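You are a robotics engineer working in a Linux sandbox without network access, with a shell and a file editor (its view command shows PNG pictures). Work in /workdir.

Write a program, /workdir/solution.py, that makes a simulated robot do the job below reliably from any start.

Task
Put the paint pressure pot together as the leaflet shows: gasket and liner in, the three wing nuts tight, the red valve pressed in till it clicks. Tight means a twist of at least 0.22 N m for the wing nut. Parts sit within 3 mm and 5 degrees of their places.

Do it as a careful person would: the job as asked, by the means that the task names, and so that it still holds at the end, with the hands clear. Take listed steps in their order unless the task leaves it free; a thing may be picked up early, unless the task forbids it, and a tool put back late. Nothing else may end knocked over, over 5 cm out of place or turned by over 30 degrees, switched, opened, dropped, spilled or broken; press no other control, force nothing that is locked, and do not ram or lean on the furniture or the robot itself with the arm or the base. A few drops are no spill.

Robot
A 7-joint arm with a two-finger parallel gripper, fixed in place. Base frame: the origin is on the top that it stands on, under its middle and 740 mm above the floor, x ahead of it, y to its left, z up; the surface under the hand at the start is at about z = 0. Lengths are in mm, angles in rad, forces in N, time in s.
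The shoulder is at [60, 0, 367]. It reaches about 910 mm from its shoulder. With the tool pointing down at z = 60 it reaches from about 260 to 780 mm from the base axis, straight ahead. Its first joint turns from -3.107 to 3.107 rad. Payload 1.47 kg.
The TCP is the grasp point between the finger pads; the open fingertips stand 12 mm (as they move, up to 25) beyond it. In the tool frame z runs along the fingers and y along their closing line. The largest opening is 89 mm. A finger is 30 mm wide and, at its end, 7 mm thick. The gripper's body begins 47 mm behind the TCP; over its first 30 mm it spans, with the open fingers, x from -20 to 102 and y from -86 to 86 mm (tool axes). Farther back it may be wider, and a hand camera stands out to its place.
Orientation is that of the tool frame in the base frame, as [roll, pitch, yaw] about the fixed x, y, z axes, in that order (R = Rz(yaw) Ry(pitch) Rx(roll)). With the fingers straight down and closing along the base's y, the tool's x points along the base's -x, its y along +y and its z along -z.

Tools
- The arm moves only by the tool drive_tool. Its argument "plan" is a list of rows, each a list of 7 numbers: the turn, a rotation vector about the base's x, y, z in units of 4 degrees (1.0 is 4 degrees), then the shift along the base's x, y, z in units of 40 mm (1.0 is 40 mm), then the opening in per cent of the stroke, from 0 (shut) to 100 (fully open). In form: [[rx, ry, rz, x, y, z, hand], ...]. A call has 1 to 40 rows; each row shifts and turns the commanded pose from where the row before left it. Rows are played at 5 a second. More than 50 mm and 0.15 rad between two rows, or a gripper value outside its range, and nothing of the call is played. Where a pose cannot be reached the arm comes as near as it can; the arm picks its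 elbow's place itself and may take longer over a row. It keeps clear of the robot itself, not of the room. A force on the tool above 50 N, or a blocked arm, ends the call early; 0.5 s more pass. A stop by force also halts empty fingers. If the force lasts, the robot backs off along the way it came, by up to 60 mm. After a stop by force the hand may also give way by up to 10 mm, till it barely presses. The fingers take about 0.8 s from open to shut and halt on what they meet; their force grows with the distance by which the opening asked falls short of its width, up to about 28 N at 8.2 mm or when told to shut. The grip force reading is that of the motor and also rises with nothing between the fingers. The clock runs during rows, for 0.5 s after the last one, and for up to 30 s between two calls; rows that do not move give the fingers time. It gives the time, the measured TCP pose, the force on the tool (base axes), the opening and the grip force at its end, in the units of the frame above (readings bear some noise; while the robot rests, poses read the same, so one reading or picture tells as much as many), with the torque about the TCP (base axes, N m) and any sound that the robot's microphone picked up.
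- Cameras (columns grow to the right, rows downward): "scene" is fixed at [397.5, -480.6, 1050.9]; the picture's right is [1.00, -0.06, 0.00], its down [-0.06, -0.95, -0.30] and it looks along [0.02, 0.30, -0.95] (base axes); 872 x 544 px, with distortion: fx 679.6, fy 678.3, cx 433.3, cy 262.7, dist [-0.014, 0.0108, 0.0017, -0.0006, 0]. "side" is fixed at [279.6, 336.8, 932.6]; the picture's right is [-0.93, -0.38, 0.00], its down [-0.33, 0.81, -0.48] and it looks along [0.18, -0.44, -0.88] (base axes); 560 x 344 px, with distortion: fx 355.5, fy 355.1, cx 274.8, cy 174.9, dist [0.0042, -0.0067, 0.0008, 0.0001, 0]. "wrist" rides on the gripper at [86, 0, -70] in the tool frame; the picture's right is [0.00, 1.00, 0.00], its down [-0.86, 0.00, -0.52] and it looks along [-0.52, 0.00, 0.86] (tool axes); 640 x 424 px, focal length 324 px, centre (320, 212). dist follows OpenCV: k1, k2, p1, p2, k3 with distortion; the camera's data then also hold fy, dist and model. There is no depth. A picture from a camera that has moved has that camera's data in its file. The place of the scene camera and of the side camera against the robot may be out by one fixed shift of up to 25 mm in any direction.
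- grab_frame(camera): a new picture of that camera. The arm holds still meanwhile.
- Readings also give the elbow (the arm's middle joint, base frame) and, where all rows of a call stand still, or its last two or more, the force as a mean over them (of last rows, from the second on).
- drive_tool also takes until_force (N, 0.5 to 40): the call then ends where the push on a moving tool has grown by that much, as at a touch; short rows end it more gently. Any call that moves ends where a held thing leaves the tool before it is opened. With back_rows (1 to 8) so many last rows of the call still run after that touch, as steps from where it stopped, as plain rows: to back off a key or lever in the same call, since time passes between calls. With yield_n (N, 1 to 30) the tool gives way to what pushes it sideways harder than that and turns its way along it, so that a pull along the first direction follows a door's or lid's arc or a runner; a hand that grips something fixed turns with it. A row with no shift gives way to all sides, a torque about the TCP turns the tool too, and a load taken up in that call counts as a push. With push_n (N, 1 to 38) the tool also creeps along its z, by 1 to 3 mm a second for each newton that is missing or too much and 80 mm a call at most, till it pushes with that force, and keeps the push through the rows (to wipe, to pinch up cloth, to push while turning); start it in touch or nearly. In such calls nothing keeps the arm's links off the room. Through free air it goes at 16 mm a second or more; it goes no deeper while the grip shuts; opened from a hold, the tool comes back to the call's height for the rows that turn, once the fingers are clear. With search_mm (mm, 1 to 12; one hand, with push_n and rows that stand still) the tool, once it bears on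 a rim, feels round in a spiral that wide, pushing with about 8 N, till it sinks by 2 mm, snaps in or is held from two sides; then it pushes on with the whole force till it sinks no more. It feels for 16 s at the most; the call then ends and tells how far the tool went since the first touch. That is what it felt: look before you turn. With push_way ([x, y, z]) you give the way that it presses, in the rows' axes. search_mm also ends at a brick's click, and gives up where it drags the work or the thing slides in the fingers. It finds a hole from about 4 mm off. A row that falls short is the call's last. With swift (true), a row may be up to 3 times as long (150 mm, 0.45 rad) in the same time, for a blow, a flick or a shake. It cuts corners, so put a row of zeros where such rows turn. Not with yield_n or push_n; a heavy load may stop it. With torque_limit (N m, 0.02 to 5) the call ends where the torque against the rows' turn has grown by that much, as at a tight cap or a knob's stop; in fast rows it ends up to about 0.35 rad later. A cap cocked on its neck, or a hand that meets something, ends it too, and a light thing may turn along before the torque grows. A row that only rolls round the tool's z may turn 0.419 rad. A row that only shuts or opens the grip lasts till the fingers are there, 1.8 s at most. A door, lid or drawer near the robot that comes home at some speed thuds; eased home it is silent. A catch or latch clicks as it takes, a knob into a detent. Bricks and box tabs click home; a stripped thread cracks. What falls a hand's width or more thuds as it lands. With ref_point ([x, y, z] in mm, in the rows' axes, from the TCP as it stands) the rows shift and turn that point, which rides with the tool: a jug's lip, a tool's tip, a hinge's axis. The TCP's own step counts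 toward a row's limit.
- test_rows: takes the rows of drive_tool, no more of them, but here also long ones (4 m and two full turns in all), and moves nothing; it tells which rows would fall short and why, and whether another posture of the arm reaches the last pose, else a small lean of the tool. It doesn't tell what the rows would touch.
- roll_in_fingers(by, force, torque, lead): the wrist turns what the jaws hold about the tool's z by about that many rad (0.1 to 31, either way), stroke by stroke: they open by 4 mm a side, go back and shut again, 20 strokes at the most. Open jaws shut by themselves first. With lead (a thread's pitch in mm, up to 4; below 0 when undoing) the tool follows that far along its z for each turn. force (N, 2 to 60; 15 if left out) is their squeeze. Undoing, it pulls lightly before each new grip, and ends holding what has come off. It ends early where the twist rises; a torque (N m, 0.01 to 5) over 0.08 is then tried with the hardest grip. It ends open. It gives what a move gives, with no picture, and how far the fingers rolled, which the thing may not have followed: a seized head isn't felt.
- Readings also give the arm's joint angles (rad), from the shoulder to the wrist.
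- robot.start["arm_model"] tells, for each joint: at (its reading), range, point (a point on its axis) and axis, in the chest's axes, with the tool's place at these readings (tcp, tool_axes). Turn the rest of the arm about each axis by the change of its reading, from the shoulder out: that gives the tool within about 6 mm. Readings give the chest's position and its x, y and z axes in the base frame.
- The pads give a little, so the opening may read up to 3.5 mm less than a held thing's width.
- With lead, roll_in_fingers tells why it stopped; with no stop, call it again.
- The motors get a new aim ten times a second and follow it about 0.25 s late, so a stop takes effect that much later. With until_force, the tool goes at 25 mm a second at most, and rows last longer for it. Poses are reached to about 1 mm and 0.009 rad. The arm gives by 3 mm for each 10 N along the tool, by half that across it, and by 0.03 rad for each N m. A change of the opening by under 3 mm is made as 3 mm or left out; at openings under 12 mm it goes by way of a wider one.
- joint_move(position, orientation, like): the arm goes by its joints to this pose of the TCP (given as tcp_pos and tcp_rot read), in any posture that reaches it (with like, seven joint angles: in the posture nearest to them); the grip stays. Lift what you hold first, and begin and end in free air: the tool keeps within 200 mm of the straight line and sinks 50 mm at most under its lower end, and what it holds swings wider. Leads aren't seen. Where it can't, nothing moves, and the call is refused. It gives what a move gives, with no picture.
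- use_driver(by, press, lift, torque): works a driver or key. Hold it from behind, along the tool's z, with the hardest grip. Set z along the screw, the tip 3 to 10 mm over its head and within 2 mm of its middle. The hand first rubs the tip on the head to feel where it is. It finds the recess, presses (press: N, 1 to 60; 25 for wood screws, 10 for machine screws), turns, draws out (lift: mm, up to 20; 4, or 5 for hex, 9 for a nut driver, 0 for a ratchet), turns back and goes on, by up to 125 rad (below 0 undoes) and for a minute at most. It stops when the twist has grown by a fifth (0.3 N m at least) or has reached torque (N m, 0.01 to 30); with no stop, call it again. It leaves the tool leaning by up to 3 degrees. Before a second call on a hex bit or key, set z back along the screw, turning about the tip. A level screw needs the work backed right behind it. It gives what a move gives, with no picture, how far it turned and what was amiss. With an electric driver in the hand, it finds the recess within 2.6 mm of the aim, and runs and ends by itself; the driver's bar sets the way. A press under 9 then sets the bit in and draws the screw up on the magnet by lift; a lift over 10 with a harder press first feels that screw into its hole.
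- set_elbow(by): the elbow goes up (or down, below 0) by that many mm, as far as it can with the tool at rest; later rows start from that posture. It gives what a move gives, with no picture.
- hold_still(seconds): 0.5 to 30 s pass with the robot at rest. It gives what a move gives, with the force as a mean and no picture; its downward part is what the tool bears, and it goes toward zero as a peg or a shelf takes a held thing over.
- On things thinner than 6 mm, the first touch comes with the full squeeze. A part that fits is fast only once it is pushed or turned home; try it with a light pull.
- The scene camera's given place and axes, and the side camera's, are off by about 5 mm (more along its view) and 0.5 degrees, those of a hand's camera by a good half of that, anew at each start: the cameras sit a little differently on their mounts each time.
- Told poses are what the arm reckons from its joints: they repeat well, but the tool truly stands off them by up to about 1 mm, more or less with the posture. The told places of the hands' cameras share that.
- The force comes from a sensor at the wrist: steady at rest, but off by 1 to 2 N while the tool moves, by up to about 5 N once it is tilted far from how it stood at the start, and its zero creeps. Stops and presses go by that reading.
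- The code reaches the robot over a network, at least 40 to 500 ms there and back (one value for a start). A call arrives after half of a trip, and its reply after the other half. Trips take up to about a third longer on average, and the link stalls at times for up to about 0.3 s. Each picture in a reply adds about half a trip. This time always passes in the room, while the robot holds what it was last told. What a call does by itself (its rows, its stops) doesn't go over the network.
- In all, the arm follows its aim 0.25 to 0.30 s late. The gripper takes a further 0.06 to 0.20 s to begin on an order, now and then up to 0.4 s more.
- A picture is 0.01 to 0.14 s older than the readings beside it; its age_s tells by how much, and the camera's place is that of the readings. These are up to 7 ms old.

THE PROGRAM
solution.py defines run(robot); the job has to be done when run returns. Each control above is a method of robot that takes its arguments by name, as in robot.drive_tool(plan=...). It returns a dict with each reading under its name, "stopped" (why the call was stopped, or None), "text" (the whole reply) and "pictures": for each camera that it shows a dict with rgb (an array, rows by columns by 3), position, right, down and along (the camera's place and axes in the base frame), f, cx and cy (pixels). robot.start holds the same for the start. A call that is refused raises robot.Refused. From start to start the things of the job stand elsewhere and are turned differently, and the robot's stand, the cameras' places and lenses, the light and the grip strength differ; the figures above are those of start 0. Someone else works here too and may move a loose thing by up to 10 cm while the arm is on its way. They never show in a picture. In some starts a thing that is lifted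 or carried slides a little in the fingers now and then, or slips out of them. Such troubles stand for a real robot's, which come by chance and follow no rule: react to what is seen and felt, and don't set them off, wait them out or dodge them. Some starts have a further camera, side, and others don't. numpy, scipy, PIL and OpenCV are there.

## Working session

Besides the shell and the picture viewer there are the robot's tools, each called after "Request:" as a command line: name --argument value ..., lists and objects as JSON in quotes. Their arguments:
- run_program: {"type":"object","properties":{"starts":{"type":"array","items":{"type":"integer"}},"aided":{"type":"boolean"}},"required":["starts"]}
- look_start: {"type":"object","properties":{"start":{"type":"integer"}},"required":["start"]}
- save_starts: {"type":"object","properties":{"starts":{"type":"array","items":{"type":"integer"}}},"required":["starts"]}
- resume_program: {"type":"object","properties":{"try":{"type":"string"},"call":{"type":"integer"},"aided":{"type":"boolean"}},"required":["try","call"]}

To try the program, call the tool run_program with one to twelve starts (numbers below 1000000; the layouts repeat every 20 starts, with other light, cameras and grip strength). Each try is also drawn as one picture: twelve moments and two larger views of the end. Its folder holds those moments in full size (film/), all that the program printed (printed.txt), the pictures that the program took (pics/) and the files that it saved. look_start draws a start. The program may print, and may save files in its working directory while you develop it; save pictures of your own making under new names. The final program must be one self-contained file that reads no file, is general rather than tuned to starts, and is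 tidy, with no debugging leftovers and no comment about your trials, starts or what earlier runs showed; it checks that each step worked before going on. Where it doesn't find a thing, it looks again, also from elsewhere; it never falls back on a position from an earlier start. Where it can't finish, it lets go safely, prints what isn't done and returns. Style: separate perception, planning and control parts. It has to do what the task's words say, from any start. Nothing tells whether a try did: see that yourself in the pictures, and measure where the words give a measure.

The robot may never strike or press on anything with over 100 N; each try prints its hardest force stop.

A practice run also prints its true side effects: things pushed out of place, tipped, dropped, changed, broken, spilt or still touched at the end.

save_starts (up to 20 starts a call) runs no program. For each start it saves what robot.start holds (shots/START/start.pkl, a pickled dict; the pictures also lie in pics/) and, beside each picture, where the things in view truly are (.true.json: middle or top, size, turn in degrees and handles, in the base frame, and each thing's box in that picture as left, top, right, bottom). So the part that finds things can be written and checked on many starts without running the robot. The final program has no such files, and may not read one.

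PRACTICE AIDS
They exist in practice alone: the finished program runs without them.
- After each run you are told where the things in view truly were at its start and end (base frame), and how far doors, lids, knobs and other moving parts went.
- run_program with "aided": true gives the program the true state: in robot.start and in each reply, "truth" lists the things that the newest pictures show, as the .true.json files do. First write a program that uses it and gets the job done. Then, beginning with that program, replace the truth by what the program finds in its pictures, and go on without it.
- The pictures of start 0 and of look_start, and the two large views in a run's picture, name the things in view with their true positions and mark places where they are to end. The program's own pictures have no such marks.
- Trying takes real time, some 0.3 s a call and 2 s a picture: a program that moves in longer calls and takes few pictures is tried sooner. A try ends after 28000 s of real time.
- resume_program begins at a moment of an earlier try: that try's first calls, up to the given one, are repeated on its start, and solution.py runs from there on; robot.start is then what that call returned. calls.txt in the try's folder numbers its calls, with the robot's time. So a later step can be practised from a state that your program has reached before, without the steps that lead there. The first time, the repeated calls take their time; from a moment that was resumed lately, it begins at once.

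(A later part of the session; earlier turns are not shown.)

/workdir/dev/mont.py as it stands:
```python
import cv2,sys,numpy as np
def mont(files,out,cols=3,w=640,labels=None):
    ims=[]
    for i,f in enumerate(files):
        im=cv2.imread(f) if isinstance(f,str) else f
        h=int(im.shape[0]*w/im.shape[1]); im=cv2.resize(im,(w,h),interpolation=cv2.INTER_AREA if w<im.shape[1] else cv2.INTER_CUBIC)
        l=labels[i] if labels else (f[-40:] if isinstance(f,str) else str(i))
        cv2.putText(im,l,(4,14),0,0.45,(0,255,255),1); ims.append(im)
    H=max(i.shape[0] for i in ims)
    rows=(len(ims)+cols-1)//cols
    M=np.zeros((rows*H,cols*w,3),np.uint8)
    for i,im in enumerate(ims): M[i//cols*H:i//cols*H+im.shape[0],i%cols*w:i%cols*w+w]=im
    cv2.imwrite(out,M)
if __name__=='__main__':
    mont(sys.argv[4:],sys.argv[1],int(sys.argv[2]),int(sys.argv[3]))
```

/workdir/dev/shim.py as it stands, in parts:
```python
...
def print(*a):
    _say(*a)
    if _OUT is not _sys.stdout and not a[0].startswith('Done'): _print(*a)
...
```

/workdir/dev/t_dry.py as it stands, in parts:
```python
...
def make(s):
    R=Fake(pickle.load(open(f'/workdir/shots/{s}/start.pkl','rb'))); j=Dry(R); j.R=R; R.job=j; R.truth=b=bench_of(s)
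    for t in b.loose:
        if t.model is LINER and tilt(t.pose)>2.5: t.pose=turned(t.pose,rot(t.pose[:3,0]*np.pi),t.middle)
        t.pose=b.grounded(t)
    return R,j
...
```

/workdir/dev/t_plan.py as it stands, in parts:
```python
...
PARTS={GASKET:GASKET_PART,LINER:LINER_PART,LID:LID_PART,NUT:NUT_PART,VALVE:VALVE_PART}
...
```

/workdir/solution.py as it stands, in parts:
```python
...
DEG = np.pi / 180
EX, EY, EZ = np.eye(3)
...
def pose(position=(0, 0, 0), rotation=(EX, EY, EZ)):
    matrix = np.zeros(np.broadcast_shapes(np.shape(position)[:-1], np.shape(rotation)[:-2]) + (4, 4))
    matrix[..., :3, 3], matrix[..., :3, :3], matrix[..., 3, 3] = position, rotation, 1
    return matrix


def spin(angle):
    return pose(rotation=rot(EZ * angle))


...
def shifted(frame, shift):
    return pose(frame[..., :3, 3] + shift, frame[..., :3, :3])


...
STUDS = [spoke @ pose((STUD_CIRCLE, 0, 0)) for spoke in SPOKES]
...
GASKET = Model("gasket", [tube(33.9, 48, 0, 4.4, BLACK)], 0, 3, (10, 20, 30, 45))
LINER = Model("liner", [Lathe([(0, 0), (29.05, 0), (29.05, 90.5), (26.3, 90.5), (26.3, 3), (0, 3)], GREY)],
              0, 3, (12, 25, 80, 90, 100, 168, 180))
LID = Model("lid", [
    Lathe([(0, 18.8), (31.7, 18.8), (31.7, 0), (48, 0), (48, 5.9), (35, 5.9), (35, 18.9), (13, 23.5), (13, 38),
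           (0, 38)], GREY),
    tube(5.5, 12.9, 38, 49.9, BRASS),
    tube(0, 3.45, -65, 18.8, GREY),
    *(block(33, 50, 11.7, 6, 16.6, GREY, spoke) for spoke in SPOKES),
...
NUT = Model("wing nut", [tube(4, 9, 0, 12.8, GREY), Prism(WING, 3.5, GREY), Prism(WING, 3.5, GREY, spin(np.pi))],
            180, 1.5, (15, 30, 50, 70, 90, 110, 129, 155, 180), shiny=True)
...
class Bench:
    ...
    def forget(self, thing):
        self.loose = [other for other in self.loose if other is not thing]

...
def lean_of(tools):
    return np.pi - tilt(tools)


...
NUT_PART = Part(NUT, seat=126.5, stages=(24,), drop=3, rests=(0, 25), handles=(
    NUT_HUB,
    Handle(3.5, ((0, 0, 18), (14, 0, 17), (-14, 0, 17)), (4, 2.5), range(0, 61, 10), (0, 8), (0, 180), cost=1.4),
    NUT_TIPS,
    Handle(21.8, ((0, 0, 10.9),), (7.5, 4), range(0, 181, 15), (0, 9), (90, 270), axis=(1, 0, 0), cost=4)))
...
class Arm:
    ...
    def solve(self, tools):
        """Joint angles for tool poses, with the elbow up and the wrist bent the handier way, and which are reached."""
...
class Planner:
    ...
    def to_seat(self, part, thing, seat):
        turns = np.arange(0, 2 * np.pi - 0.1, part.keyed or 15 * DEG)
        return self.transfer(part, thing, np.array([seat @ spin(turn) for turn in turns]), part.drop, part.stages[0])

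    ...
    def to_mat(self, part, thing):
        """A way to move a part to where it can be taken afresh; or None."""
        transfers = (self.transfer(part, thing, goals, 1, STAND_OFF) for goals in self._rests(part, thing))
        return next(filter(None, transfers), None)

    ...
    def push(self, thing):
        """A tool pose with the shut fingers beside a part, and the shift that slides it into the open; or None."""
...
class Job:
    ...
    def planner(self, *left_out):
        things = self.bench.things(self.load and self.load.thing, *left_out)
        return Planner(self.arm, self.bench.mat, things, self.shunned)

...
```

Request:
run_program --starts '[182,183,184,185,186,189,190,191,192,195,196,197]'

```text
start 182: the program ran to its end; ended at 1022 s after 460 calls; force stops 0; side effects: none; picture: runs/050_start182/film.png
truly, at the start (base frame, mm): blue pressure pot middle [453.0, 333.0, 68.0], turned -11.0 degrees; black gasket middle [143.0, 275.0, 20.0], turned -6.0 degrees; white liner cup middle [336.0, 181.0, 46.0], turned 65.0 degrees; pot lid middle [694.0, 326.0, 70.0], turned -9.0 degrees; red relief valve middle [538.0, 219.0, 20.0], turned -106.0 degrees; wing nut middle [593.0, 305.0, 20.0], turned -122.0 degrees; wing nut middle [693.0, 171.0, 20.0], turned 97.0 degrees; wing nut middle [743.0, 223.0, 20.0], turned 46.0 degrees; gasket board middle [148.0, 319.0, 9.0], turned -6.0 degrees
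truly, at the end (base frame, mm): blue pressure pot middle [453.0, 332.0, 68.0], turned -11.0 degrees; black gasket middle [453.0, 332.0, 94.0], turned 177.0 degrees; white liner cup middle [453.0, 332.0, 64.0], turned 64.0 degrees; pot lid middle [455.0, 341.0, 89.0], turned -11.0 degrees; red relief valve middle [453.0, 332.0, 156.0], turned -61.0 degrees; wing nut middle [496.0, 294.0, 130.0], turned -167.0 degrees; wing nut middle [398.0, 314.0, 130.0], turned -26.0 degrees; wing nut middle [464.0, 389.0, 130.0], turned -20.0 degrees; paint pot leaflet middle [403.0, 584.0, 133.0], turned -9.0 degrees; gasket board middle [148.0, 319.0, 9.0], turned -6.0 degrees; lid board middle [686.0, 279.0, 39.0], turned -9.0 degrees
Done: finding the parts.
Done: the gasket.
Done: the liner.
Done: the lid.
Done: the wing nuts.
Done: the valve.

start 183: the program ran to its end; ended at 900 s after 462 calls; force stops 0; side effects: none; picture: runs/050_start183/film.png
truly, at the start (base frame, mm): blue pressure pot middle [441.0, -26.0, 68.0], turned -119.0 degrees; black gasket middle [224.0, 196.0, 20.0], turned -66.0 degrees; white liner cup middle [389.0, 144.0, 49.0], turned 98.0 degrees; pot lid middle [646.0, -145.0, 68.0], turned -26.0 degrees; red relief valve middle [411.0, -255.0, 20.0], turned -163.0 degrees; wing nut middle [603.0, -400.0, 12.0], turned -70.0 degrees; wing nut middle [576.0, -279.0, 20.0], turned 55.0 degrees; wing nut middle [625.0, -314.0, 20.0], turned -163.0 degrees; lid board middle [629.0, -226.0, 39.0], turned -45.0 degrees
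truly, at the end (base frame, mm): blue pressure pot middle [440.0, -26.0, 68.0], turned -120.0 degrees; black gasket middle [440.0, -27.0, 94.0], turned 175.0 degrees; white liner cup middle [441.0, -27.0, 64.0], turned 75.0 degrees; pot lid middle [440.0, -16.0, 89.0], turned 0.0 degrees; red relief valve middle [440.0, -26.0, 156.0], turned -142.0 degrees; wing nut middle [491.0, -55.0, 130.0], turned -69.0 degrees; wing nut middle [440.0, 32.0, 130.0], turned -58.0 degrees; wing nut middle [390.0, -55.0, 130.0], turned 163.0 degrees; paint pot leaflet middle [641.0, 206.0, 133.0], turned -50.0 degrees; lid board middle [629.0, -227.0, 39.0], turned -45.0 degrees; gasket board middle [266.0, 214.0, 9.0], turned -66.0 degrees
Done: finding the parts.
Done: the gasket.
Done: the liner.
Done: the lid.
Trying again: the wing nut slipped out of the fingers.
Done: the wing nuts.
Done: the valve.

start 184: the program ran to its end; ended at 809 s after 435 calls; force stops 0; side effects: none; picture: runs/050_start184/film.png
truly, at the start (base frame, mm): blue pressure pot middle [491.0, 100.0, 68.0], turned -87.0 degrees; black gasket middle [184.0, 144.0, 20.0], turned 5.0 degrees; white liner cup middle [335.0, 128.0, 46.0], turned -43.0 degrees; pot lid middle [764.0, 204.0, 70.0], turned -5.0 degrees; red relief valve middle [679.0, 261.0, 28.0], turned 156.0 degrees; wing nut middle [560.0, 277.0, 12.0], turned 62.0 degrees; wing nut middle [739.0, 18.0, 12.0], turned 145.0 degrees; wing nut middle [818.0, 76.0, 20.0], turned 60.0 degrees
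truly, at the end (base frame, mm): blue pressure pot middle [490.0, 100.0, 68.0], turned -87.0 degrees; black gasket middle [491.0, 100.0, 94.0], turned -17.0 degrees; white liner cup middle [491.0, 99.0, 64.0], turned -65.0 degrees; pot lid middle [484.0, 108.0, 89.0], turned 33.0 degrees; red relief valve middle [490.0, 99.0, 156.0], turned 156.0 degrees; wing nut middle [464.0, 48.0, 130.0], turned -25.0 degrees; wing nut middle [548.0, 103.0, 130.0], turned 126.0 degrees; wing nut middle [459.0, 149.0, 130.0], turned 8.0 degrees; paint pot leaflet middle [513.0, 429.0, 133.0], turned -1.0 degrees; lid board middle [759.0, 157.0, 39.0], turned -5.0 degrees; gasket board middle [180.0, 190.0, 9.0], turned 5.0 degrees
Done: finding the parts.
Done: the gasket.
Done: the liner.
Done: the lid.
Done: the wing nuts.
Done: the valve.

start 185: the program ran to its end; ended at 835 s after 459 calls; force stops 0; side effects: none; picture: runs/050_start185/film.png
truly, at the start (base frame, mm): blue pressure pot middle [425.0, -80.0, 68.0], turned 5.0 degrees; black gasket middle [237.0, 134.0, 20.0], turned -43.0 degrees; white liner cup middle [502.0, 90.0, 46.0], turned -125.0 degrees; pot lid middle [699.0, -228.0, 70.0], turned -45.0 degrees; red relief valve middle [774.0, -357.0, 20.0], turned 82.0 degrees; wing nut middle [483.0, -230.0, 12.0], turned 8.0 degrees; wing nut middle [612.0, -315.0, 20.0], turned 55.0 degrees; wing nut middle [658.0, -361.0, 20.0], turned 20.0 degrees; lid board middle [665.0, -262.0, 39.0], turned -45.0 degrees
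truly, at the end (base frame, mm): blue pressure pot middle [425.0, -80.0, 68.0], turned 5.0 degrees; black gasket middle [425.0, -80.0, 94.0], turned -50.0 degrees; white liner cup middle [425.0, -80.0, 64.0], turned -154.0 degrees; pot lid middle [423.0, -70.0, 89.0], turned 5.0 degrees; red relief valve middle [424.0, -80.0, 156.0], turned 41.0 degrees; wing nut middle [478.0, -105.0, 130.0], turned -45.0 degrees; wing nut middle [420.0, -23.0, 130.0], turned -53.0 degrees; wing nut middle [377.0, -114.0, 130.0], turned -27.0 degrees; paint pot leaflet middle [727.0, 110.0, 133.0], turned -50.0 degrees; lid board middle [665.0, -262.0, 39.0], turned -45.0 degrees
Done: finding the parts.
Done: the gasket.
Done: the liner.
Done: the lid.
Trying again: the wing nut slipped out of the fingers.
Done: the wing nuts.
Done: the valve.

start 186: the program ran to its end; ended at 1051 s after 485 calls; force stops 0; side effects: none; picture: runs/050_start186/film.png
truly, at the start (base frame, mm): blue pressure pot middle [424.0, -162.0, 68.0], turned -34.0 degrees; black gasket middle [223.0, 95.0, 20.0], turned -47.0 degrees; white liner cup middle [324.0, -41.0, 46.0], turned 120.0 degrees; pot lid middle [681.0, -276.0, 70.0], turned -51.0 degrees; red relief valve middle [769.0, -347.0, 20.0], turned -45.0 degrees; wing nut middle [606.0, -148.0, 12.0], turned 29.0 degrees; wing nut middle [591.0, -368.0, 20.0], turned 160.0 degrees; wing nut middle [628.0, -405.0, 20.0], turned 14.0 degrees; gasket board middle [256.0, 126.0, 9.0], turned -47.0 degrees; paint pot leaflet middle [701.0, 97.0, 133.0], turned -46.0 degrees
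truly, at the end (base frame, mm): blue pressure pot middle [422.0, -162.0, 68.0], turned -35.0 degrees; black gasket middle [422.0, -162.0, 94.0], turned -80.0 degrees; white liner cup middle [422.0, -162.0, 64.0], turned 48.0 degrees; pot lid middle [428.0, -154.0, 89.0], turned -35.0 degrees; red relief valve middle [422.0, -163.0, 156.0], turned -61.0 degrees; wing nut middle [447.0, -214.0, 130.0], turned -70.0 degrees; wing nut middle [364.0, -157.0, 130.0], turned 89.0 degrees; wing nut middle [455.0, -114.0, 130.0], turned -78.0 degrees; paint pot leaflet middle [701.0, 97.0, 133.0], turned -46.0 degrees; lid board middle [644.0, -306.0, 39.0], turned -51.0 degrees
Done: finding the parts.
Done: the gasket.
Done: the liner.
Done: the lid.
Trying again: the wing nut slipped out of the fingers.
Done: the wing nuts.
Trying again: the valve slipped out of the fingers.
Done: the valve.

start 189: the program ran to its end; ended at 868 s after 446 calls; force stops 0; side effects: none; picture: runs/050_start189/film.png
truly, at the start (base frame, mm): blue pressure pot middle [433.0, -10.0, 68.0], turned 166.0 degrees; black gasket middle [224.0, 195.0, 20.0], turned -53.0 degrees; white liner cup middle [288.0, 322.0, 54.0], turned 147.0 degrees; pot lid middle [668.0, -195.0, 70.0], turned -45.0 degrees; red relief valve middle [674.0, -324.0, 28.0], turned 76.0 degrees; wing nut middle [457.0, -299.0, 12.0], turned 14.0 degrees; wing nut middle [607.0, -305.0, 20.0], turned 138.0 degrees; wing nut middle [595.0, -365.0, 12.0], turned 107.0 degrees; gasket board middle [260.0, 223.0, 9.0], turned -53.0 degrees; paint pot leaflet middle [644.0, 124.0, 133.0], turned -44.0 degrees
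truly, at the end (base frame, mm): blue pressure pot middle [433.0, -10.0, 68.0], turned 165.0 degrees; black gasket middle [434.0, -10.0, 94.0], turned -7.0 degrees; white liner cup middle [434.0, -9.0, 64.0], turned 109.0 degrees; pot lid middle [442.0, -8.0, 89.0], turned -75.0 degrees; red relief valve middle [433.0, -11.0, 156.0], turned 64.0 degrees; wing nut middle [489.0, 5.0, 130.0], turned -14.0 degrees; wing nut middle [392.0, 31.0, 130.0], turned 100.0 degrees; wing nut middle [418.0, -66.0, 130.0], turned 124.0 degrees; paint pot leaflet middle [644.0, 124.0, 133.0], turned -44.0 degrees; gasket board middle [260.0, 223.0, 9.0], turned -53.0 degrees; lid board middle [634.0, -229.0, 39.0], turned -45.0 degrees
Done: finding the parts.
Done: the gasket.
Done: the liner.
Done: the lid.
Trying again: the wing nut has moved.
Done: the wing nuts.
Done: the valve.

start 190: the program ran to its end; ended at 1117 s after 339 calls; force stops 0; side effects: none; picture: runs/050_start190/film.png
truly, at the start (base frame, mm): blue pressure pot middle [436.0, -92.0, 68.0], turned 45.0 degrees; black gasket middle [283.0, 52.0, 20.0], turned -43.0 degrees; white liner cup middle [496.0, 138.0, 46.0], turned -54.0 degrees; pot lid middle [699.0, -228.0, 70.0], turned -45.0 degrees; red relief valve middle [523.0, -247.0, 20.0], turned -51.0 degrees; wing nut middle [758.0, -369.0, 12.0], turned -22.0 degrees; wing nut middle [618.0, -281.0, 20.0], turned -79.0 degrees; wing nut middle [658.0, -361.0, 20.0], turned 20.0 degrees
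truly, at the end (base frame, mm): blue pressure pot middle [436.0, -92.0, 68.0], turned 46.0 degrees; black gasket middle [435.0, -92.0, 95.0], turned -7.0 degrees; white liner cup middle [436.0, -92.0, 64.0], turned -82.0 degrees; pot lid middle [446.0, -89.0, 89.0], turned -74.0 degrees; red relief valve middle [523.0, -247.0, 20.0], turned -51.0 degrees; wing nut middle [818.0, -398.0, 12.0], turned -11.0 degrees; wing nut middle [422.0, -148.0, 131.0], turned -142.0 degrees; wing nut middle [394.0, -51.0, 131.0], turned 159.0 degrees; lid board middle [665.0, -262.0, 39.0], turned -45.0 degrees; gasket board middle [314.0, 85.0, 9.0], turned -43.0 degrees; paint pot leaflet middle [715.0, 167.0, 133.0], turned -45.0 degrees
Done: finding the parts.
Done: the gasket.
Done: the liner.
Done: the lid.
Trying again: the wing nut slipped out of the fingers.
Trying again: the wing nut lies where the hand cannot get at it.
Trying again: the wing nut lies where the hand cannot get at it.
Trying again: the wing nut lies where the hand cannot get at it.
Trying again: the wing nut lies where the hand cannot get at it.
Trying again: the wing nut lies where the hand cannot get at it.
Trying again: the wing nut lies where the hand cannot get at it.
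Trying again: the wing nut lies where the hand cannot get at it.
Trying again: the wing nut lies where the hand cannot get at it.
Trying again: the wing nut lies where the hand cannot get at it.
Trying again: the wing nut lies where the hand cannot get at it.
Trying again: the wing nut lies where the hand cannot get at it.
Trying again: the wing nut lies where the hand cannot get at it.
Trying again: the wing nut lies where the hand cannot get at it.
Trying again: the wing nut lies where the hand cannot get at it.
Stopped, as 14 attempts did not do it. Not done: the wing nuts, the valve.

start 191: the program ran to its end; ended at 1024 s after 447 calls; force stops 0; side effects: none; picture: runs/050_start191/film.png
truly, at the start (base frame, mm): blue pressure pot middle [451.0, 294.0, 68.0], turned -154.0 degrees; black gasket middle [149.0, 303.0, 20.0], turned -26.0 degrees; white liner cup middle [329.0, 140.0, 46.0], turned 24.0 degrees; pot lid middle [705.0, 333.0, 70.0], turned 0.0 degrees; red relief valve middle [622.0, 209.0, 28.0], turned 154.0 degrees; wing nut middle [657.0, 433.0, 12.0], turned -92.0 degrees; wing nut middle [711.0, 162.0, 13.0], turned -98.0 degrees; wing nut middle [751.0, 211.0, 20.0], turned -65.0 degrees; gasket board middle [168.0, 344.0, 9.0], turned -26.0 degrees
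truly, at the end (base frame, mm): blue pressure pot middle [452.0, 293.0, 68.0], turned -154.0 degrees; black gasket middle [452.0, 293.0, 94.0], turned -104.0 degrees; white liner cup middle [452.0, 294.0, 64.0], turned 56.0 degrees; pot lid middle [457.0, 301.0, 89.0], turned -34.0 degrees; red relief valve middle [452.0, 293.0, 156.0], turned 172.0 degrees; wing nut middle [477.0, 241.0, 130.0], turned -125.0 degrees; wing nut middle [394.0, 298.0, 130.0], turned 131.0 degrees; wing nut middle [484.0, 341.0, 130.0], turned -53.0 degrees; paint pot leaflet middle [436.0, 617.0, 133.0], turned 1.0 degrees; gasket board middle [167.0, 343.0, 9.0], turned -26.0 degrees; lid board middle [705.0, 285.0, 39.0], turned 0.0 degrees
Done: finding the parts.
Done: the gasket.
Done: the liner.
Done: the lid.
Done: the wing nuts.
Done: the valve.

start 192: the program ran to its end; ended at 917 s after 467 calls; force stops 0; side effects: none; picture: runs/050_start192/film.png
truly, at the start (base frame, mm): blue pressure pot middle [392.0, -53.0, 68.0], turned 163.0 degrees; black gasket middle [214.0, 104.0, 20.0], turned -38.0 degrees; white liner cup middle [380.0, 336.0, 46.0], turned 117.0 degrees; pot lid middle [585.0, 12.0, 58.0], turned -177.0 degrees; red relief valve middle [757.0, -256.0, 20.0], turned -146.0 degrees; wing nut middle [591.0, -458.0, 12.0], turned -6.0 degrees; wing nut middle [544.0, -315.0, 12.0], turned 2.0 degrees; wing nut middle [623.0, -327.0, 20.0], turned 21.0 degrees
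truly, at the end (base frame, mm): blue pressure pot middle [391.0, -53.0, 68.0], turned 163.0 degrees; black gasket middle [392.0, -52.0, 94.0], turned -10.0 degrees; white liner cup middle [392.0, -53.0, 64.0], turned 67.0 degrees; pot lid middle [384.0, -46.0, 89.0], turned 43.0 degrees; red relief valve middle [391.0, -53.0, 156.0], turned -148.0 degrees; wing nut middle [448.0, -39.0, 130.0], turned -21.0 degrees; wing nut middle [375.0, -108.0, 130.0], turned -43.0 degrees; wing nut middle [352.0, -10.0, 130.0], turned -52.0 degrees; paint pot leaflet middle [625.0, 183.0, 133.0], turned -47.0 degrees; lid board middle [629.0, -227.0, 39.0], turned -45.0 degrees; gasket board middle [242.0, 140.0, 9.0], turned -38.0 degrees
Done: finding the parts.
Done: the gasket.
Done: the liner.
Done: the lid.
Done: the wing nuts.
Done: the valve.

start 195: the program ran to its end; ended at 900 s after 441 calls; force stops 0; side effects: none; picture: runs/050_start195/film.png
truly, at the start (base frame, mm): blue pressure pot middle [340.0, 65.0, 68.0], turned -46.0 degrees; black gasket middle [152.0, 262.0, 20.0], turned -74.0 degrees; white liner cup middle [423.0, 166.0, 46.0], turned 118.0 degrees; pot lid middle [589.0, -111.0, 65.0], turned 29.0 degrees; red relief valve middle [441.0, -9.0, 20.0], turned 28.0 degrees; wing nut middle [532.0, 55.0, 12.0], turned -50.0 degrees; wing nut middle [512.0, -199.0, 20.0], turned 47.0 degrees; wing nut middle [551.0, -252.0, 20.0], turned 12.0 degrees; paint pot leaflet middle [553.0, 282.0, 133.0], turned -44.0 degrees; gasket board middle [196.0, 275.0, 9.0], turned -74.0 degrees; pegging leaflet middle [441.0, 434.0, 843.0], turned -45.0 degrees
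truly, at the end (base frame, mm): blue pressure pot middle [338.0, 66.0, 68.0], turned -47.0 degrees; black gasket middle [340.0, 66.0, 94.0], turned -114.0 degrees; white liner cup middle [339.0, 66.0, 64.0], turned 77.0 degrees; pot lid middle [329.0, 68.0, 89.0], turned 73.0 degrees; red relief valve middle [338.0, 65.0, 156.0], turned 32.0 degrees; wing nut middle [352.0, 9.0, 130.0], turned -33.0 degrees; wing nut middle [283.0, 82.0, 130.0], turned 80.0 degrees; wing nut middle [380.0, 106.0, 130.0], turned 17.0 degrees; paint pot leaflet middle [553.0, 282.0, 133.0], turned -44.0 degrees; lid board middle [572.0, -154.0, 39.0], turned -53.0 degrees
Done: finding the parts.
Done: the gasket.
Done: the liner.
Done: the lid.
Done: the wing nuts.
Done: the valve.

start 196: the program ran to its end; ended at 1161 s after 535 calls; force stops 4, the hardest at 52 N; side effects: none; picture: runs/050_start196/film.png
truly, at the start (base frame, mm): blue pressure pot middle [390.0, -129.0, 68.0], turned -79.0 degrees; black gasket middle [236.0, 79.0, 20.0], turned -38.0 degrees; white liner cup middle [311.0, 242.0, 49.0], turned 135.0 degrees; pot lid middle [600.0, -208.0, 70.0], turned -26.0 degrees; red relief valve middle [561.0, -83.0, 20.0], turned 135.0 degrees; wing nut middle [681.0, -327.0, 8.0], turned -135.0 degrees; wing nut middle [543.0, -326.0, 20.0], turned -104.0 degrees; wing nut middle [572.0, -367.0, 20.0], turned 110.0 degrees; lid board middle [571.0, -263.0, 39.0], turned -49.0 degrees
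truly, at the end (base frame, mm): blue pressure pot middle [391.0, -134.0, 68.0], turned -77.0 degrees; black gasket middle [391.0, -135.0, 94.0], turned -7.0 degrees; white liner cup middle [392.0, -134.0, 64.0], turned 13.0 degrees; pot lid middle [400.0, -133.0, 89.0], turned -77.0 degrees; red relief valve middle [390.0, -135.0, 156.0], turned 130.0 degrees; wing nut middle [448.0, -122.0, 130.0], turned -56.0 degrees; wing nut middle [352.0, -92.0, 130.0], turned -129.0 degrees; wing nut middle [374.0, -190.0, 130.0], turned 139.0 degrees; lid board middle [571.0, -263.0, 39.0], turned -49.0 degrees; paint pot leaflet middle [599.0, 158.0, 133.0], turned -50.0 degrees
Done: finding the parts.
Done: the gasket.
Trying again: the liner slipped out of the fingers.
Done: the liner.
Done: the lid.
Trying again: the wing nut slipped out of the fingers.
Done: the wing nuts.
Done: the valve.

start 197: the program ran to its end; ended at 1031 s after 462 calls; force stops 0; side effects: none; picture: runs/050_start197/film.png
truly, at the start (base frame, mm): blue pressure pot middle [441.0, -120.0, 68.0], turned 143.0 degrees; black gasket middle [194.0, 140.0, 20.0], turned -9.0 degrees; white liner cup middle [425.0, 91.0, 46.0], turned -101.0 degrees; pot lid middle [663.0, -192.0, 70.0], turned -45.0 degrees; red relief valve middle [726.0, -125.0, 20.0], turned 62.0 degrees; wing nut middle [840.0, -263.0, 12.0], turned 55.0 degrees; wing nut middle [554.0, -303.0, 20.0], turned 165.0 degrees; wing nut middle [623.0, -326.0, 20.0], turned 20.0 degrees; lid board middle [629.0, -226.0, 39.0], turned -45.0 degrees
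truly, at the end (base frame, mm): blue pressure pot middle [441.0, -121.0, 68.0], turned 143.0 degrees; black gasket middle [440.0, -121.0, 94.0], turned -26.0 degrees; white liner cup middle [441.0, -121.0, 64.0], turned -129.0 degrees; pot lid middle [450.0, -122.0, 89.0], turned -97.0 degrees; red relief valve middle [440.0, -121.0, 156.0], turned 45.0 degrees; wing nut middle [498.0, -128.0, 130.0], turned -42.0 degrees; wing nut middle [405.0, -167.0, 130.0], turned 129.0 degrees; wing nut middle [418.0, -67.0, 130.0], turned -77.0 degrees; lid board middle [629.0, -226.0, 39.0], turned -45.0 degrees; paint pot leaflet middle [658.0, 202.0, 133.0], turned -44.0 degrees
Done: finding the parts.
Done: the gasket.
Done: the liner.
Done: the lid.
Done: the wing nuts.
Trying again: the valve slipped out of the fingers.
Done: the valve.
```

View /workdir/runs/050_start190/film.png

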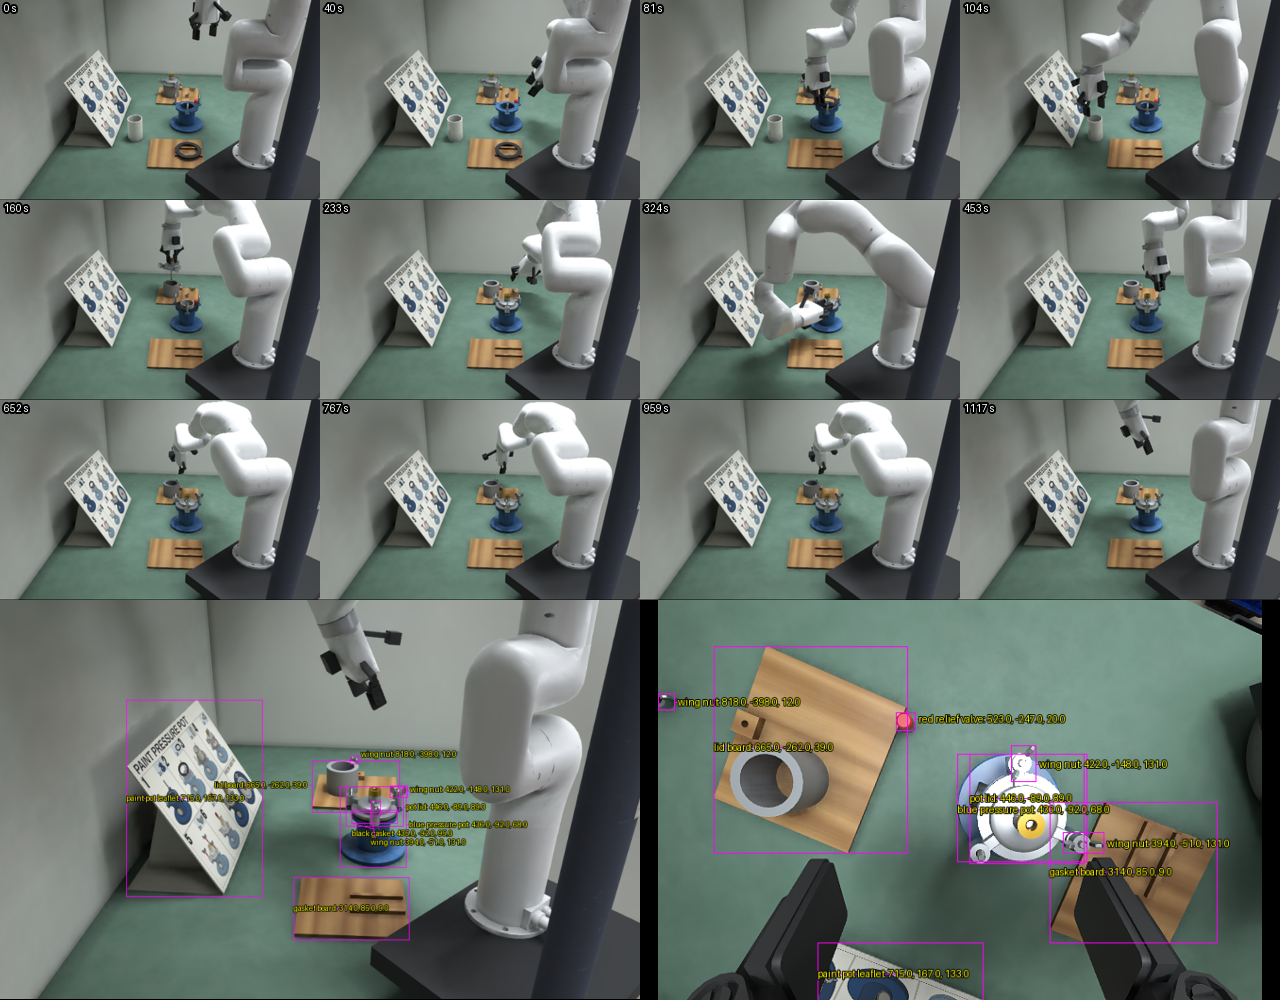

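```bash
cd /workdir; cat dev/calls.py dev/w.py dev/replay.py; ls runs/050_start196 runs/050_start196/film; grep -n -i -e "force" runs/050_start196/calls.txt | grep -v until_force | cut -c1-220 | head -20; sed -n 1,3p runs/050_start196/calls.txt | cut -c1-300
```

```text
import pickle,sys,numpy as np
np.set_printoptions(suppress=True,precision=2,linewidth=200)
s,log=pickle.load(open(f'/workdir/runs/{sys.argv[1]}/log.pkl','rb'))
for a,b in zip(sys.argv[2::2],sys.argv[3::2]):
  for i in range(int(a)-1,int(b)):
    n,k,o=log[i]
    if isinstance(o,str): print(i+1,n,{a:np.round(b,2) for a,b in k.items()},o); continue
    if n=='grab_frame': print(i+1,'pic',[(u['name'][-9:],*u['centre'][:2],u['yaw']) for u in o.get('truth') or [] if u['name'][-9:] in('lid board','ssure pot','t leaflet')]); continue
    print(i+1,n[:5],len(k.get('plan',[])) or np.round(k.get('position',[])),o['time_s'],o['tcp_pos'],np.array(o['joint angles']),o['gripper_width'],o['ft_force'],o['moment'][2],(o['stopped'] or '')[:30])
"""montage of wrist pictures by call number, for runs without a log"""
import cv2,numpy as np,sys,glob
run=sys.argv[1]; calls=[int(l.split()[0]) for l in open(f'/workdir/runs/{run}/calls.txt') if 'grab_frame' in l]
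files=sorted(glob.glob(f'/workdir/runs/{run}/pics/*_wrist.png'),key=lambda f:(len(f),f))[1:]
ims=[]
for c in map(int,sys.argv[2:]):
    i=np.argmin(np.abs(np.array(calls)-c)); im=cv2.resize(cv2.imread(files[i]),(520,344)); cv2.putText(im,str(calls[i]),(5,18),0,0.6,(0,255,255),1); ims.append(im)
ims+=[0*im]*(-len(ims)%3)
cv2.imwrite('/workdir/tmp/a.jpg',np.vstack([np.hstack(ims[i:i+3]) for i in range(0,len(ims),3)]))
"""python3 -i style helper: replay a run's log through that run's own solution.py up to a call; gives the namespace and job."""
import sys,pickle,glob,cv2,os,json
import numpy as np
class Stop(BaseException): pass
class Replay:
    class Refused(Exception): pass
    def __init__(s,run,upto=None):
        s.start,s.log=pickle.load(open(f'/workdir/runs/{run}/log.pkl','rb')); s.i=0; s.upto=upto or len(s.log)
        s.pics=[f for f in sorted(glob.glob(f'/workdir/runs/{run}/pics/*_wrist.png'),key=lambda f:(len(f),f))][1:]
    def __getattr__(s,name):
        def call(**k):
            if s.i>=s.upto: raise Stop
            n,a,o=s.log[s.i]; s.i+=1
            if n!=name: print('DIVERGED at',s.i,n,name); raise Stop
            if isinstance(o,str): raise s.Refused(o)
            if n=='grab_frame': o['pictures']['wrist']['rgb']=cv2.imread(s.pics.pop(0))[:,:,::-1]
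            return o
        return call
def replay(run,upto,source=None):
    import types
    m=types.ModuleType('sol'); sys.modules['sol']=m
    exec(compile(open(source or f'/workdir/runs/{run}/solution.py').read(),'sol','exec'),m.__dict__)
    jobs=[]; init=m.Job.__init__
    def i2(j,r): init(j,r); jobs.append(j)
    m.Job.__init__=i2
    try: m.run(Replay(run,upto))
    except Stop: pass
    return m,jobs[0]
runs/050_start196:
calls.txt
film
film.png
pics
printed.txt
solution.py

runs/050_start196/film:
00_0s.png
01_42s.png
02_98s.png
03_125s.png
04_184s.png
05_257s.png
06_364s.png
07_510s.png
08_728s.png
09_853s.png
10_998s.png
11_1161s.png
1 2.2 s joint_move
2 2.5 s grab_frame
3 4.8 s joint_move
```

```bash
cd /workdir; cat dev/t_dry.py; cat src/15_hand.py; grep -n -v -e "joint_move$" -e "grab_frame$" -e "drive_tool$" runs/050_start196/calls.txt | cut -c1-200 | head -60
```

```text
"""The whole job on a kinematic robot with perfect sight: reports setbacks and the least true clearance of swings."""
from t_plan import *
import data,warnings
warnings.simplefilter('ignore')
class Fake:
    class Refused(Exception): pass
    def __init__(s,start):
        s.start=start; s.arm=Arm(start); s.arm.range=np.transpose(start["arm_model"]["range"])+[[0.03],[-0.03]]; s.arm.stretch/=0.98; s.q=np.array(start['joint angles']); s.T=s.arm.forward(s.q[None])[0][0]; s.w=89; s.n=0; s.dq=0; s.worst=(99,''); s.notes=[]; s.obj=0; s.top=(0,'')
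    def rd(s): return {'tcp_pos':s.T[:3,3].copy(),'tcp_rot':Rotation.from_matrix(s.T[:3,:3]).as_euler('xyz'),'joint angles':s.q,'gripper_width':s.w,'moment':[0,0,0],'ft_force':[0,0,0],'stopped':None,'heard':'snap'}
    def joint_move(s,position,orientation,like):
        T=pose(position,Rotation.from_euler('xyz',orientation).as_matrix()); path=np.linspace(s.q,like,40); j=s.job; s.n+=1; s.dq+=np.abs(s.q-like).max()
        c,r=s.arm.balls(path,j.balls()); P=s.arm.forward(path)[0][:,:3,3]
        if P[:,2].min()<min(P[0,2],P[-1,2])-45: s.notes.append('SINK')
        if j.load: s.top=max(s.top,(round(apply(s.arm.forward(path)[0]@j.load.held,j.load.thing.model.hull)[...,2].min(1).max()),s.step))
        for t in s.truth.things(j.load and j.load.thing):
            d=(t.distance(c.reshape(-1,3)).reshape(c.shape[:2])-r).min() if norm(c-t.middle).min()<t.model.radius+90 else 99
            if d<s.worst[0]: s.worst=(round(float(d),1),t.model.name,s.step)
        s.q,s.T=np.array(like),T; return s.rd()
    def drive_tool(s,plan,**k):
        for r in plan: s.T=pose(s.T[:3,3]+40*np.array(r[3:6]),rot(4*DEG*np.array(r[:3]))@s.T[:3,:3]); s.w=max(r[6]*.89,s.obj)
        q,ok=s.arm.adjust(s.T[None],s.q[None]); s.q=q[0]
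        if not ok[0]: s.notes.append('SHORT '+s.step)
        return s.rd()
    def grab_frame(s,camera):
        C=s.T@CAMERA; return {'pictures':{'wrist':dict(rgb=np.zeros((4,4,3),np.uint8),position=C[:3,3],right=C[:3,0],down=C[:3,1],along=C[:3,2],f=324,cx=320,cy=212)}}
data.see_in_hand=lambda v,m,h: Thing(m,h,1)
Bench.place_pot=lambda *a,**k: True; Bench.still_there=lambda *a: True
_lw=Planner.low_way; LOW=[]
def lw(p,t,j,g,l):
    r=_lw(p,t,j,g,l); LOW.append('%.0f+%.0f/%.0f'%((r[0]-t)[2,3],norm((r[1]-r[0])[:3,3]),norm((g-t)[:2,3])) if len(r) else '-/%.0f'%norm((g-t)[:2,3])); return r
Planner.low_way=lw
class Dry(Job):
    def examine(j,t):
        if tilt(t.pose)<30*DEG and t.model is NUT and getattr(t,'put',0): t.pose=pose(t.middle*[1,1,0]); t.put=0
        n=2 if tilt(t.pose)<.05 else 4; v=j.inspect(t,n)
        if len(v)<n: j.R.notes.append('%d views %s'%(len(v),t.model.name))
        elif angle_between(v[0].eye-t.middle,v[1].eye-t.middle)<25*DEG: j.R.notes.append('alike '+t.model.name)
        return True
    def take(j,p,t,tr):
        j.R.obj=tr.handle.width
        if tr.cost>1.2: j.R.notes.append('%s:w%.0f c%.1f %.0f/%.0f'%(t.model.name,tr.handle.width,tr.cost,lean_of(t.pose@tr.grasp)/DEG,lean_of(tr.goal@tr.grasp)/DEG))
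        Job.take(j,p,t,tr)
    def set_down(j,g): t=j.load.thing; Job.set_down(j,g); t.pose=g; t.put=1
    def release(j): Job.release(j); j.R.obj=0
    def run_down(j,n,l): j.reach_nut(n); j.leave_nut(n); n.pose=shifted(n.pose,-7.5*EZ); return True
    def tighten(j,n,r):
        if r>.05: j.check_nut(n); j.reach_nut(n); j.leave_nut(n)
        return True
def make(s):
    R=Fake(pickle.load(open(f'/workdir/shots/{s}/start.pkl','rb'))); j=Dry(R); j.R=R; R.job=j; R.truth=b=bench_of(s)
    for t in b.loose:
        if t.model is LINER and tilt(t.pose)>2.5: t.pose=turned(t.pose,rot(t.pose[:3,0]*np.pi),t.middle)
        t.pose=b.grounded(t)
    return R,j
if __name__=='__main__':
  for s in [int(a) for a in sys.argv[1:]] or ALL:
    R,j=make(s); t0=time.time(); R.step='survey'; print(s)
    n=[len(j.look_from(j.planner().overview(*SURVEYS[0])))]; j.bench=R.truth
    n+=[len(j.inspect(t,4)) for t in (j.bench.pot,*[t for t in j.bench.fixtures if 'board' in t.model.name])]+[len(j.look_from(j.planner().overview(*a))) for a in SURVEYS]
    try:
        for R.step,f in (('gasket',lambda:j.fit(GASKET_PART)),('liner',lambda:j.fit(LINER_PART)),('lid',lambda:j.fit(LID_PART)),('nuts',j.fit_nuts),('valve',j.fit_valve),('end',j.withdraw)): f()
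    except (GaveUp,Setback) as e: R.notes.append('STOP %s'%e)
    print('  dry',R.n,R.worst,R.top,R.notes,*LOW,flush=True); LOW.clear()


# ---- the robot's hand, in the tool frame ----

STROKE, FINGER_WIDTH = 89.0, 31.0
CAMERA = pose((86, 0, -70), np.array([[0, 1, 0], [-0.8558, 0, -0.5173], [-0.5173, 0, 0.8558]]).T)


def fingertip(opening):
    """How far the fingertips stand beyond the TCP; the fingers ride on swinging links."""
    return np.sqrt(55 ** 2 - (opening / 2 - 9) ** 2) - 29.8


def finger_boxes(opening):
    """Both fingers as boxes, each given by its ranges in x, y and z."""
    tip, pad, half = fingertip(opening), opening / 2, FINGER_WIDTH / 2
    sections = ((7.5, 0, 17), (11.5, 17, 39), (20, 39, 50), (42, 50, 75))
    return [((-half, half), sorted((side * pad, side * (pad + thickness))), (tip - rear, tip - front))
            for side in (-1, 1) for thickness, front, rear in sections]


@functools.lru_cache(maxsize=None)
def hand_balls(opening):
    """Balls (rows of x, y, z and radius) for the fingers, the gripper's body, the box on its back and the camera."""
    def filled(box, step, radius):
        return grid(*(np.linspace(low, high, int(np.ceil((high - low) / step)) + 1) for low, high in box), [radius])

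    fingers = [filled(box, step, radius) - (0, 0, 1.5, 0) for box, (step, radius)
               in zip(finger_boxes(opening), itertools.cycle(((4.5, 1.5), (8, 2), (16, 3), (21, 5))))]
    return np.vstack([*fingers,
                      filled(((-10, 10), (-30, 30), (-70, -70)), 30, 24),
                      filled(((0, 0), (-22, 22), (-160, -105)), 60, 46),
                      filled(((-46, -46), (-14, 14), (-140, -112)), 30, 20),
                      filled(((50, 90), (-14, 14), (-84, -84)), 40, 32)])
```

```bash
cd /workdir; md5sum solution.py tmp/final_v9.py; cat dev/t_plan.py | head -40; cat dev/data.py | head -20; cat > dev/t_far.py <<'E'
from t_dry import *
R,j=make(30); b=j.bench=R.truth; arm=j.arm
print(arm.shoulder, arm.stretch/0.975, arm.points, arm.tool)
for t in list(b.loose):
    if t.model in (GASKET,LINER,LID): t.pose=b.pot.pose@pose(EZ*PARTS[t.model].seat); b.forget(t); b.fitted.append(t)
nuts=[t for t in b.loose if t.model is NUT]; print([t.middle for t in nuts],[t.middle for t in b.fixtures])
t=nuts[0]; [b.forget(n) for n in nuts[1:]]
t.pose=pose((818,-398,0))@spin(-11*DEG)
s0=arm.stretch/0.975
for f in (0.975,0.98,0.985,0.99,0.995,1):
    arm.stretch=s0*f; p=j.planner(t); seat=b.pot.pose@shifted(STUDS[0],EZ*NUT_PART.seat)
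    tr=p.to_seat(NUT_PART,t,seat) or p.to_mat(NUT_PART,t)
    print(f,tr and (tr.handle.width,tr.cost,lean_of(t.pose@tr.grasp)/DEG,arm.solve((t.pose@tr.grasp)[None])),p.push(t) is not None)
E
cd dev; python3 t_far.py
```

```text
c494a22be8bdf13c95d67fbedaabcac5  solution.py
c494a22be8bdf13c95d67fbedaabcac5  tmp/final_v9.py
from data import *
PARTS={GASKET:GASKET_PART,LINER:LINER_PART,LID:LID_PART,NUT:NUT_PART,VALVE:VALVE_PART}
def bench_of(s):
    f=f'/workdir/tmp/bench{s}.pkl'; M={m.name:m for m in(POT,GASKET,LINER,LID,NUT,VALVE,LID_BOARD,GASKET_BOARD,LEAFLET)}
    if not os.path.exists(f):
        vs,T=load(s); b=Bench(); b.map_mat(vs[:9])
        for t in T:
            if t.t['tilt']:
                c=np.array(t.t['centre'],float); cv=[v for v in vs[9:] if norm(v.project(c)[0]-v.centre)<70]; F=Finder(cv,[])
                t.pose=F.refine(t.model,F.find(t.model,around(c,60),(0,9,18),np.r_[0,t.model.tilts],peaks=2)[0].pose,2).pose
        pickle.dump((b.mat,[(t.model.name,t.pose) for t in T]),open(f,'wb'))
    b=Bench(); b.mat,T=pickle.load(open(f,'rb'))
    for n,p in T:
        t=Thing(M[n],p,1)
        if t.model is POT: b.pot=t
        elif t.model in PARTS: b.loose.append(t)
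        else: b.fixtures.append(t)
    return b
def describe(arm,t,tr):
    if tr is None: return 'NONE'
    a,c=t.pose@tr.grasp,tr.goal@tr.grasp; q=arm.solve(np.array([a,c]))[0]
    return 'w%.0f cost %.2f lean %.0f/%.0f tipz %.1f j7 %.1f/%.1f j3 %.1f/%.1f lift %s'%(tr.handle.width,tr.cost,lean_of(a)/DEG,lean_of(c)/DEG,apply(tr.grasp,EZ*fingertip(tr.handle.width))[2],q[0,6],q[1,6],q[0,2],q[1,2],tr.lift.round())
if __name__=='__main__':
  for s in [int(a) for a in sys.argv[1:]] or ALL:
    b=bench_of(s); start=pickle.load(open(f'/workdir/shots/{s}/start.pkl','rb')); arm=Arm(start); print(s); k=0
    for m,part in PARTS.items():
        for t in [t for t in b.loose if t.model is m]:
            seat=b.pot.pose@(STUDS[k] if m is NUT else pose())@pose(EZ*part.seat); k+=m is NUT
            t.pose=b.grounded(t); t0=time.time(); P=Planner(arm,b.mat,b.things(t)); vp=P.viewpoints(t,2,[],arm.at,hand_balls(STROKE)); t1=time.time()
            for _ in range(3):
                tr=P.to_seat(part,t,seat); print('  ',m.name.split()[-1],'vp',(lean_of(vp)/DEG).round(),'%.1fs %.1fs'%(t1-t0,time.time()-t1),describe(arm,t,tr),flush=True)
                if tr: break
                tr=P.to_mat(part,t); print('  ',m.name.split()[-1],'MAT %.1fs'%(time.time()-t1),describe(arm,t,tr),tr and tr.goal[:3,3])
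                if not tr: break
                t.pose=tr.goal
            t.pose=seat if m is not NUT else shifted(seat,-7.5*EZ)
import sys,glob,pickle,time,os
sys.path.insert(0,'/workdir/dev')
os.environ['OPENBLAS_NUM_THREADS']='1'
_t=time.time()
for _f in sorted(glob.glob(os.environ.get('SRC','/workdir/src')+'/*.py')): exec(compile(open(_f).read(),_f,'exec'))
cv2.setNumThreads(1)
from mont import mont
np.set_printoptions(suppress=True,precision=2,linewidth=170)
ALL=[12]+[s for s in range(20,40) if s!=32]
FIX=pickle.load(open('/workdir/tmp/fix.pkl','rb'))
NAMES={'pressure pot':(POT,(0,0,68)),'black gasket':(GASKET,(0,0,2.6)),'cup':(LINER,(0,0,45.7)),'pot lid':(LID,(0,10,-8)),'nut':(NUT,(0,0,11.6)),'valve':(VALVE,(0,0,20)),'lid board':(LID_BOARD,(0,0,39)),'gasket board':(GASKET_BOARD,(0,0,8.7)),'leaflet':(LEAFLET,(0,0,133))}
def true_things(truths):
    o=[]
    for t in truths:
        for n,(m,off) in NAMES.items():
            if t['name'].endswith(n):
                R=rot(EZ*t['yaw']*DEG)@rot(EX*t['tilt']*DEG*(t['tilt']==180)); th=Thing(m,pose(np.array(t['centre'])-R@off,R)); th.t=t; th.off=np.array(off,float)
                if not any(u.model is m and norm(u.middle-th.middle)<6 for u in o): o.append(th)
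    return o
def load(s,fixed=True):
[ 59.9   -0.01 367.  ] 648.8244825398583 [[  59.9    -0.01  367.  ]
 [  59.9    -0.01  367.  ]
 [ -17.19   69.6   641.  ]
 [  21.31   39.    659.6 ]
 [ 294.26 -181.86  657.1 ]
 [ 294.26 -181.86  657.1 ]
 [ 353.05 -229.97  560.1 ]] [[  -1.     -0.     -0.    352.95]
 [  -0.      1.     -0.   -230.07]
 [   0.     -0.     -1.    410.3 ]
 [   0.      0.      0.      1.  ]]
[array([ 758. , -369. ,   11.3]), array([ 618. , -282. ,   19.3]), array([ 658. , -361. ,   19.3])] [array([  0.,   0., 150.]), array([ 665. , -262. ,   38.8]), array([715.  , 167.  , 132.25]), array([314. ,  85. ,   8.8])]
0.975 None False
0.98 (3.5, np.float64(5.367546424861209), np.float64(59.99999999999998), (array([[-0.86,  1.76,  0.94,  0.81, -0.25, -0.11, -0.95]]), array([ True]))) False
0.985 (3.5, np.float64(4.809689644565887), np.float64(49.99999999999999), (array([[-0.67,  1.57,  0.46,  0.75,  0.4 ,  0.07, -1.05]]), array([ True]))) False
0.99 (3.5, np.float64(4.753482534168609), np.float64(49.99999999999999), (array([[-0.61,  1.56,  0.37,  0.72,  0.63,  0.1 , -1.18]]), array([ True]))) False
0.995 (3.5, np.float64(4.051267924560747), np.float64(39.99999999999998), (array([[-0.55,  1.54,  0.11,  0.66,  0.45,  0.31, -0.78]]), array([ True]))) False
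1 (3.5, np.float64(3.390099637615484), np.float64(39.99999999999998), (array([[-0.53,  1.62,  0.08,  0.5 ,  0.42,  0.39, -0.71]]), array([ True]))) False
```

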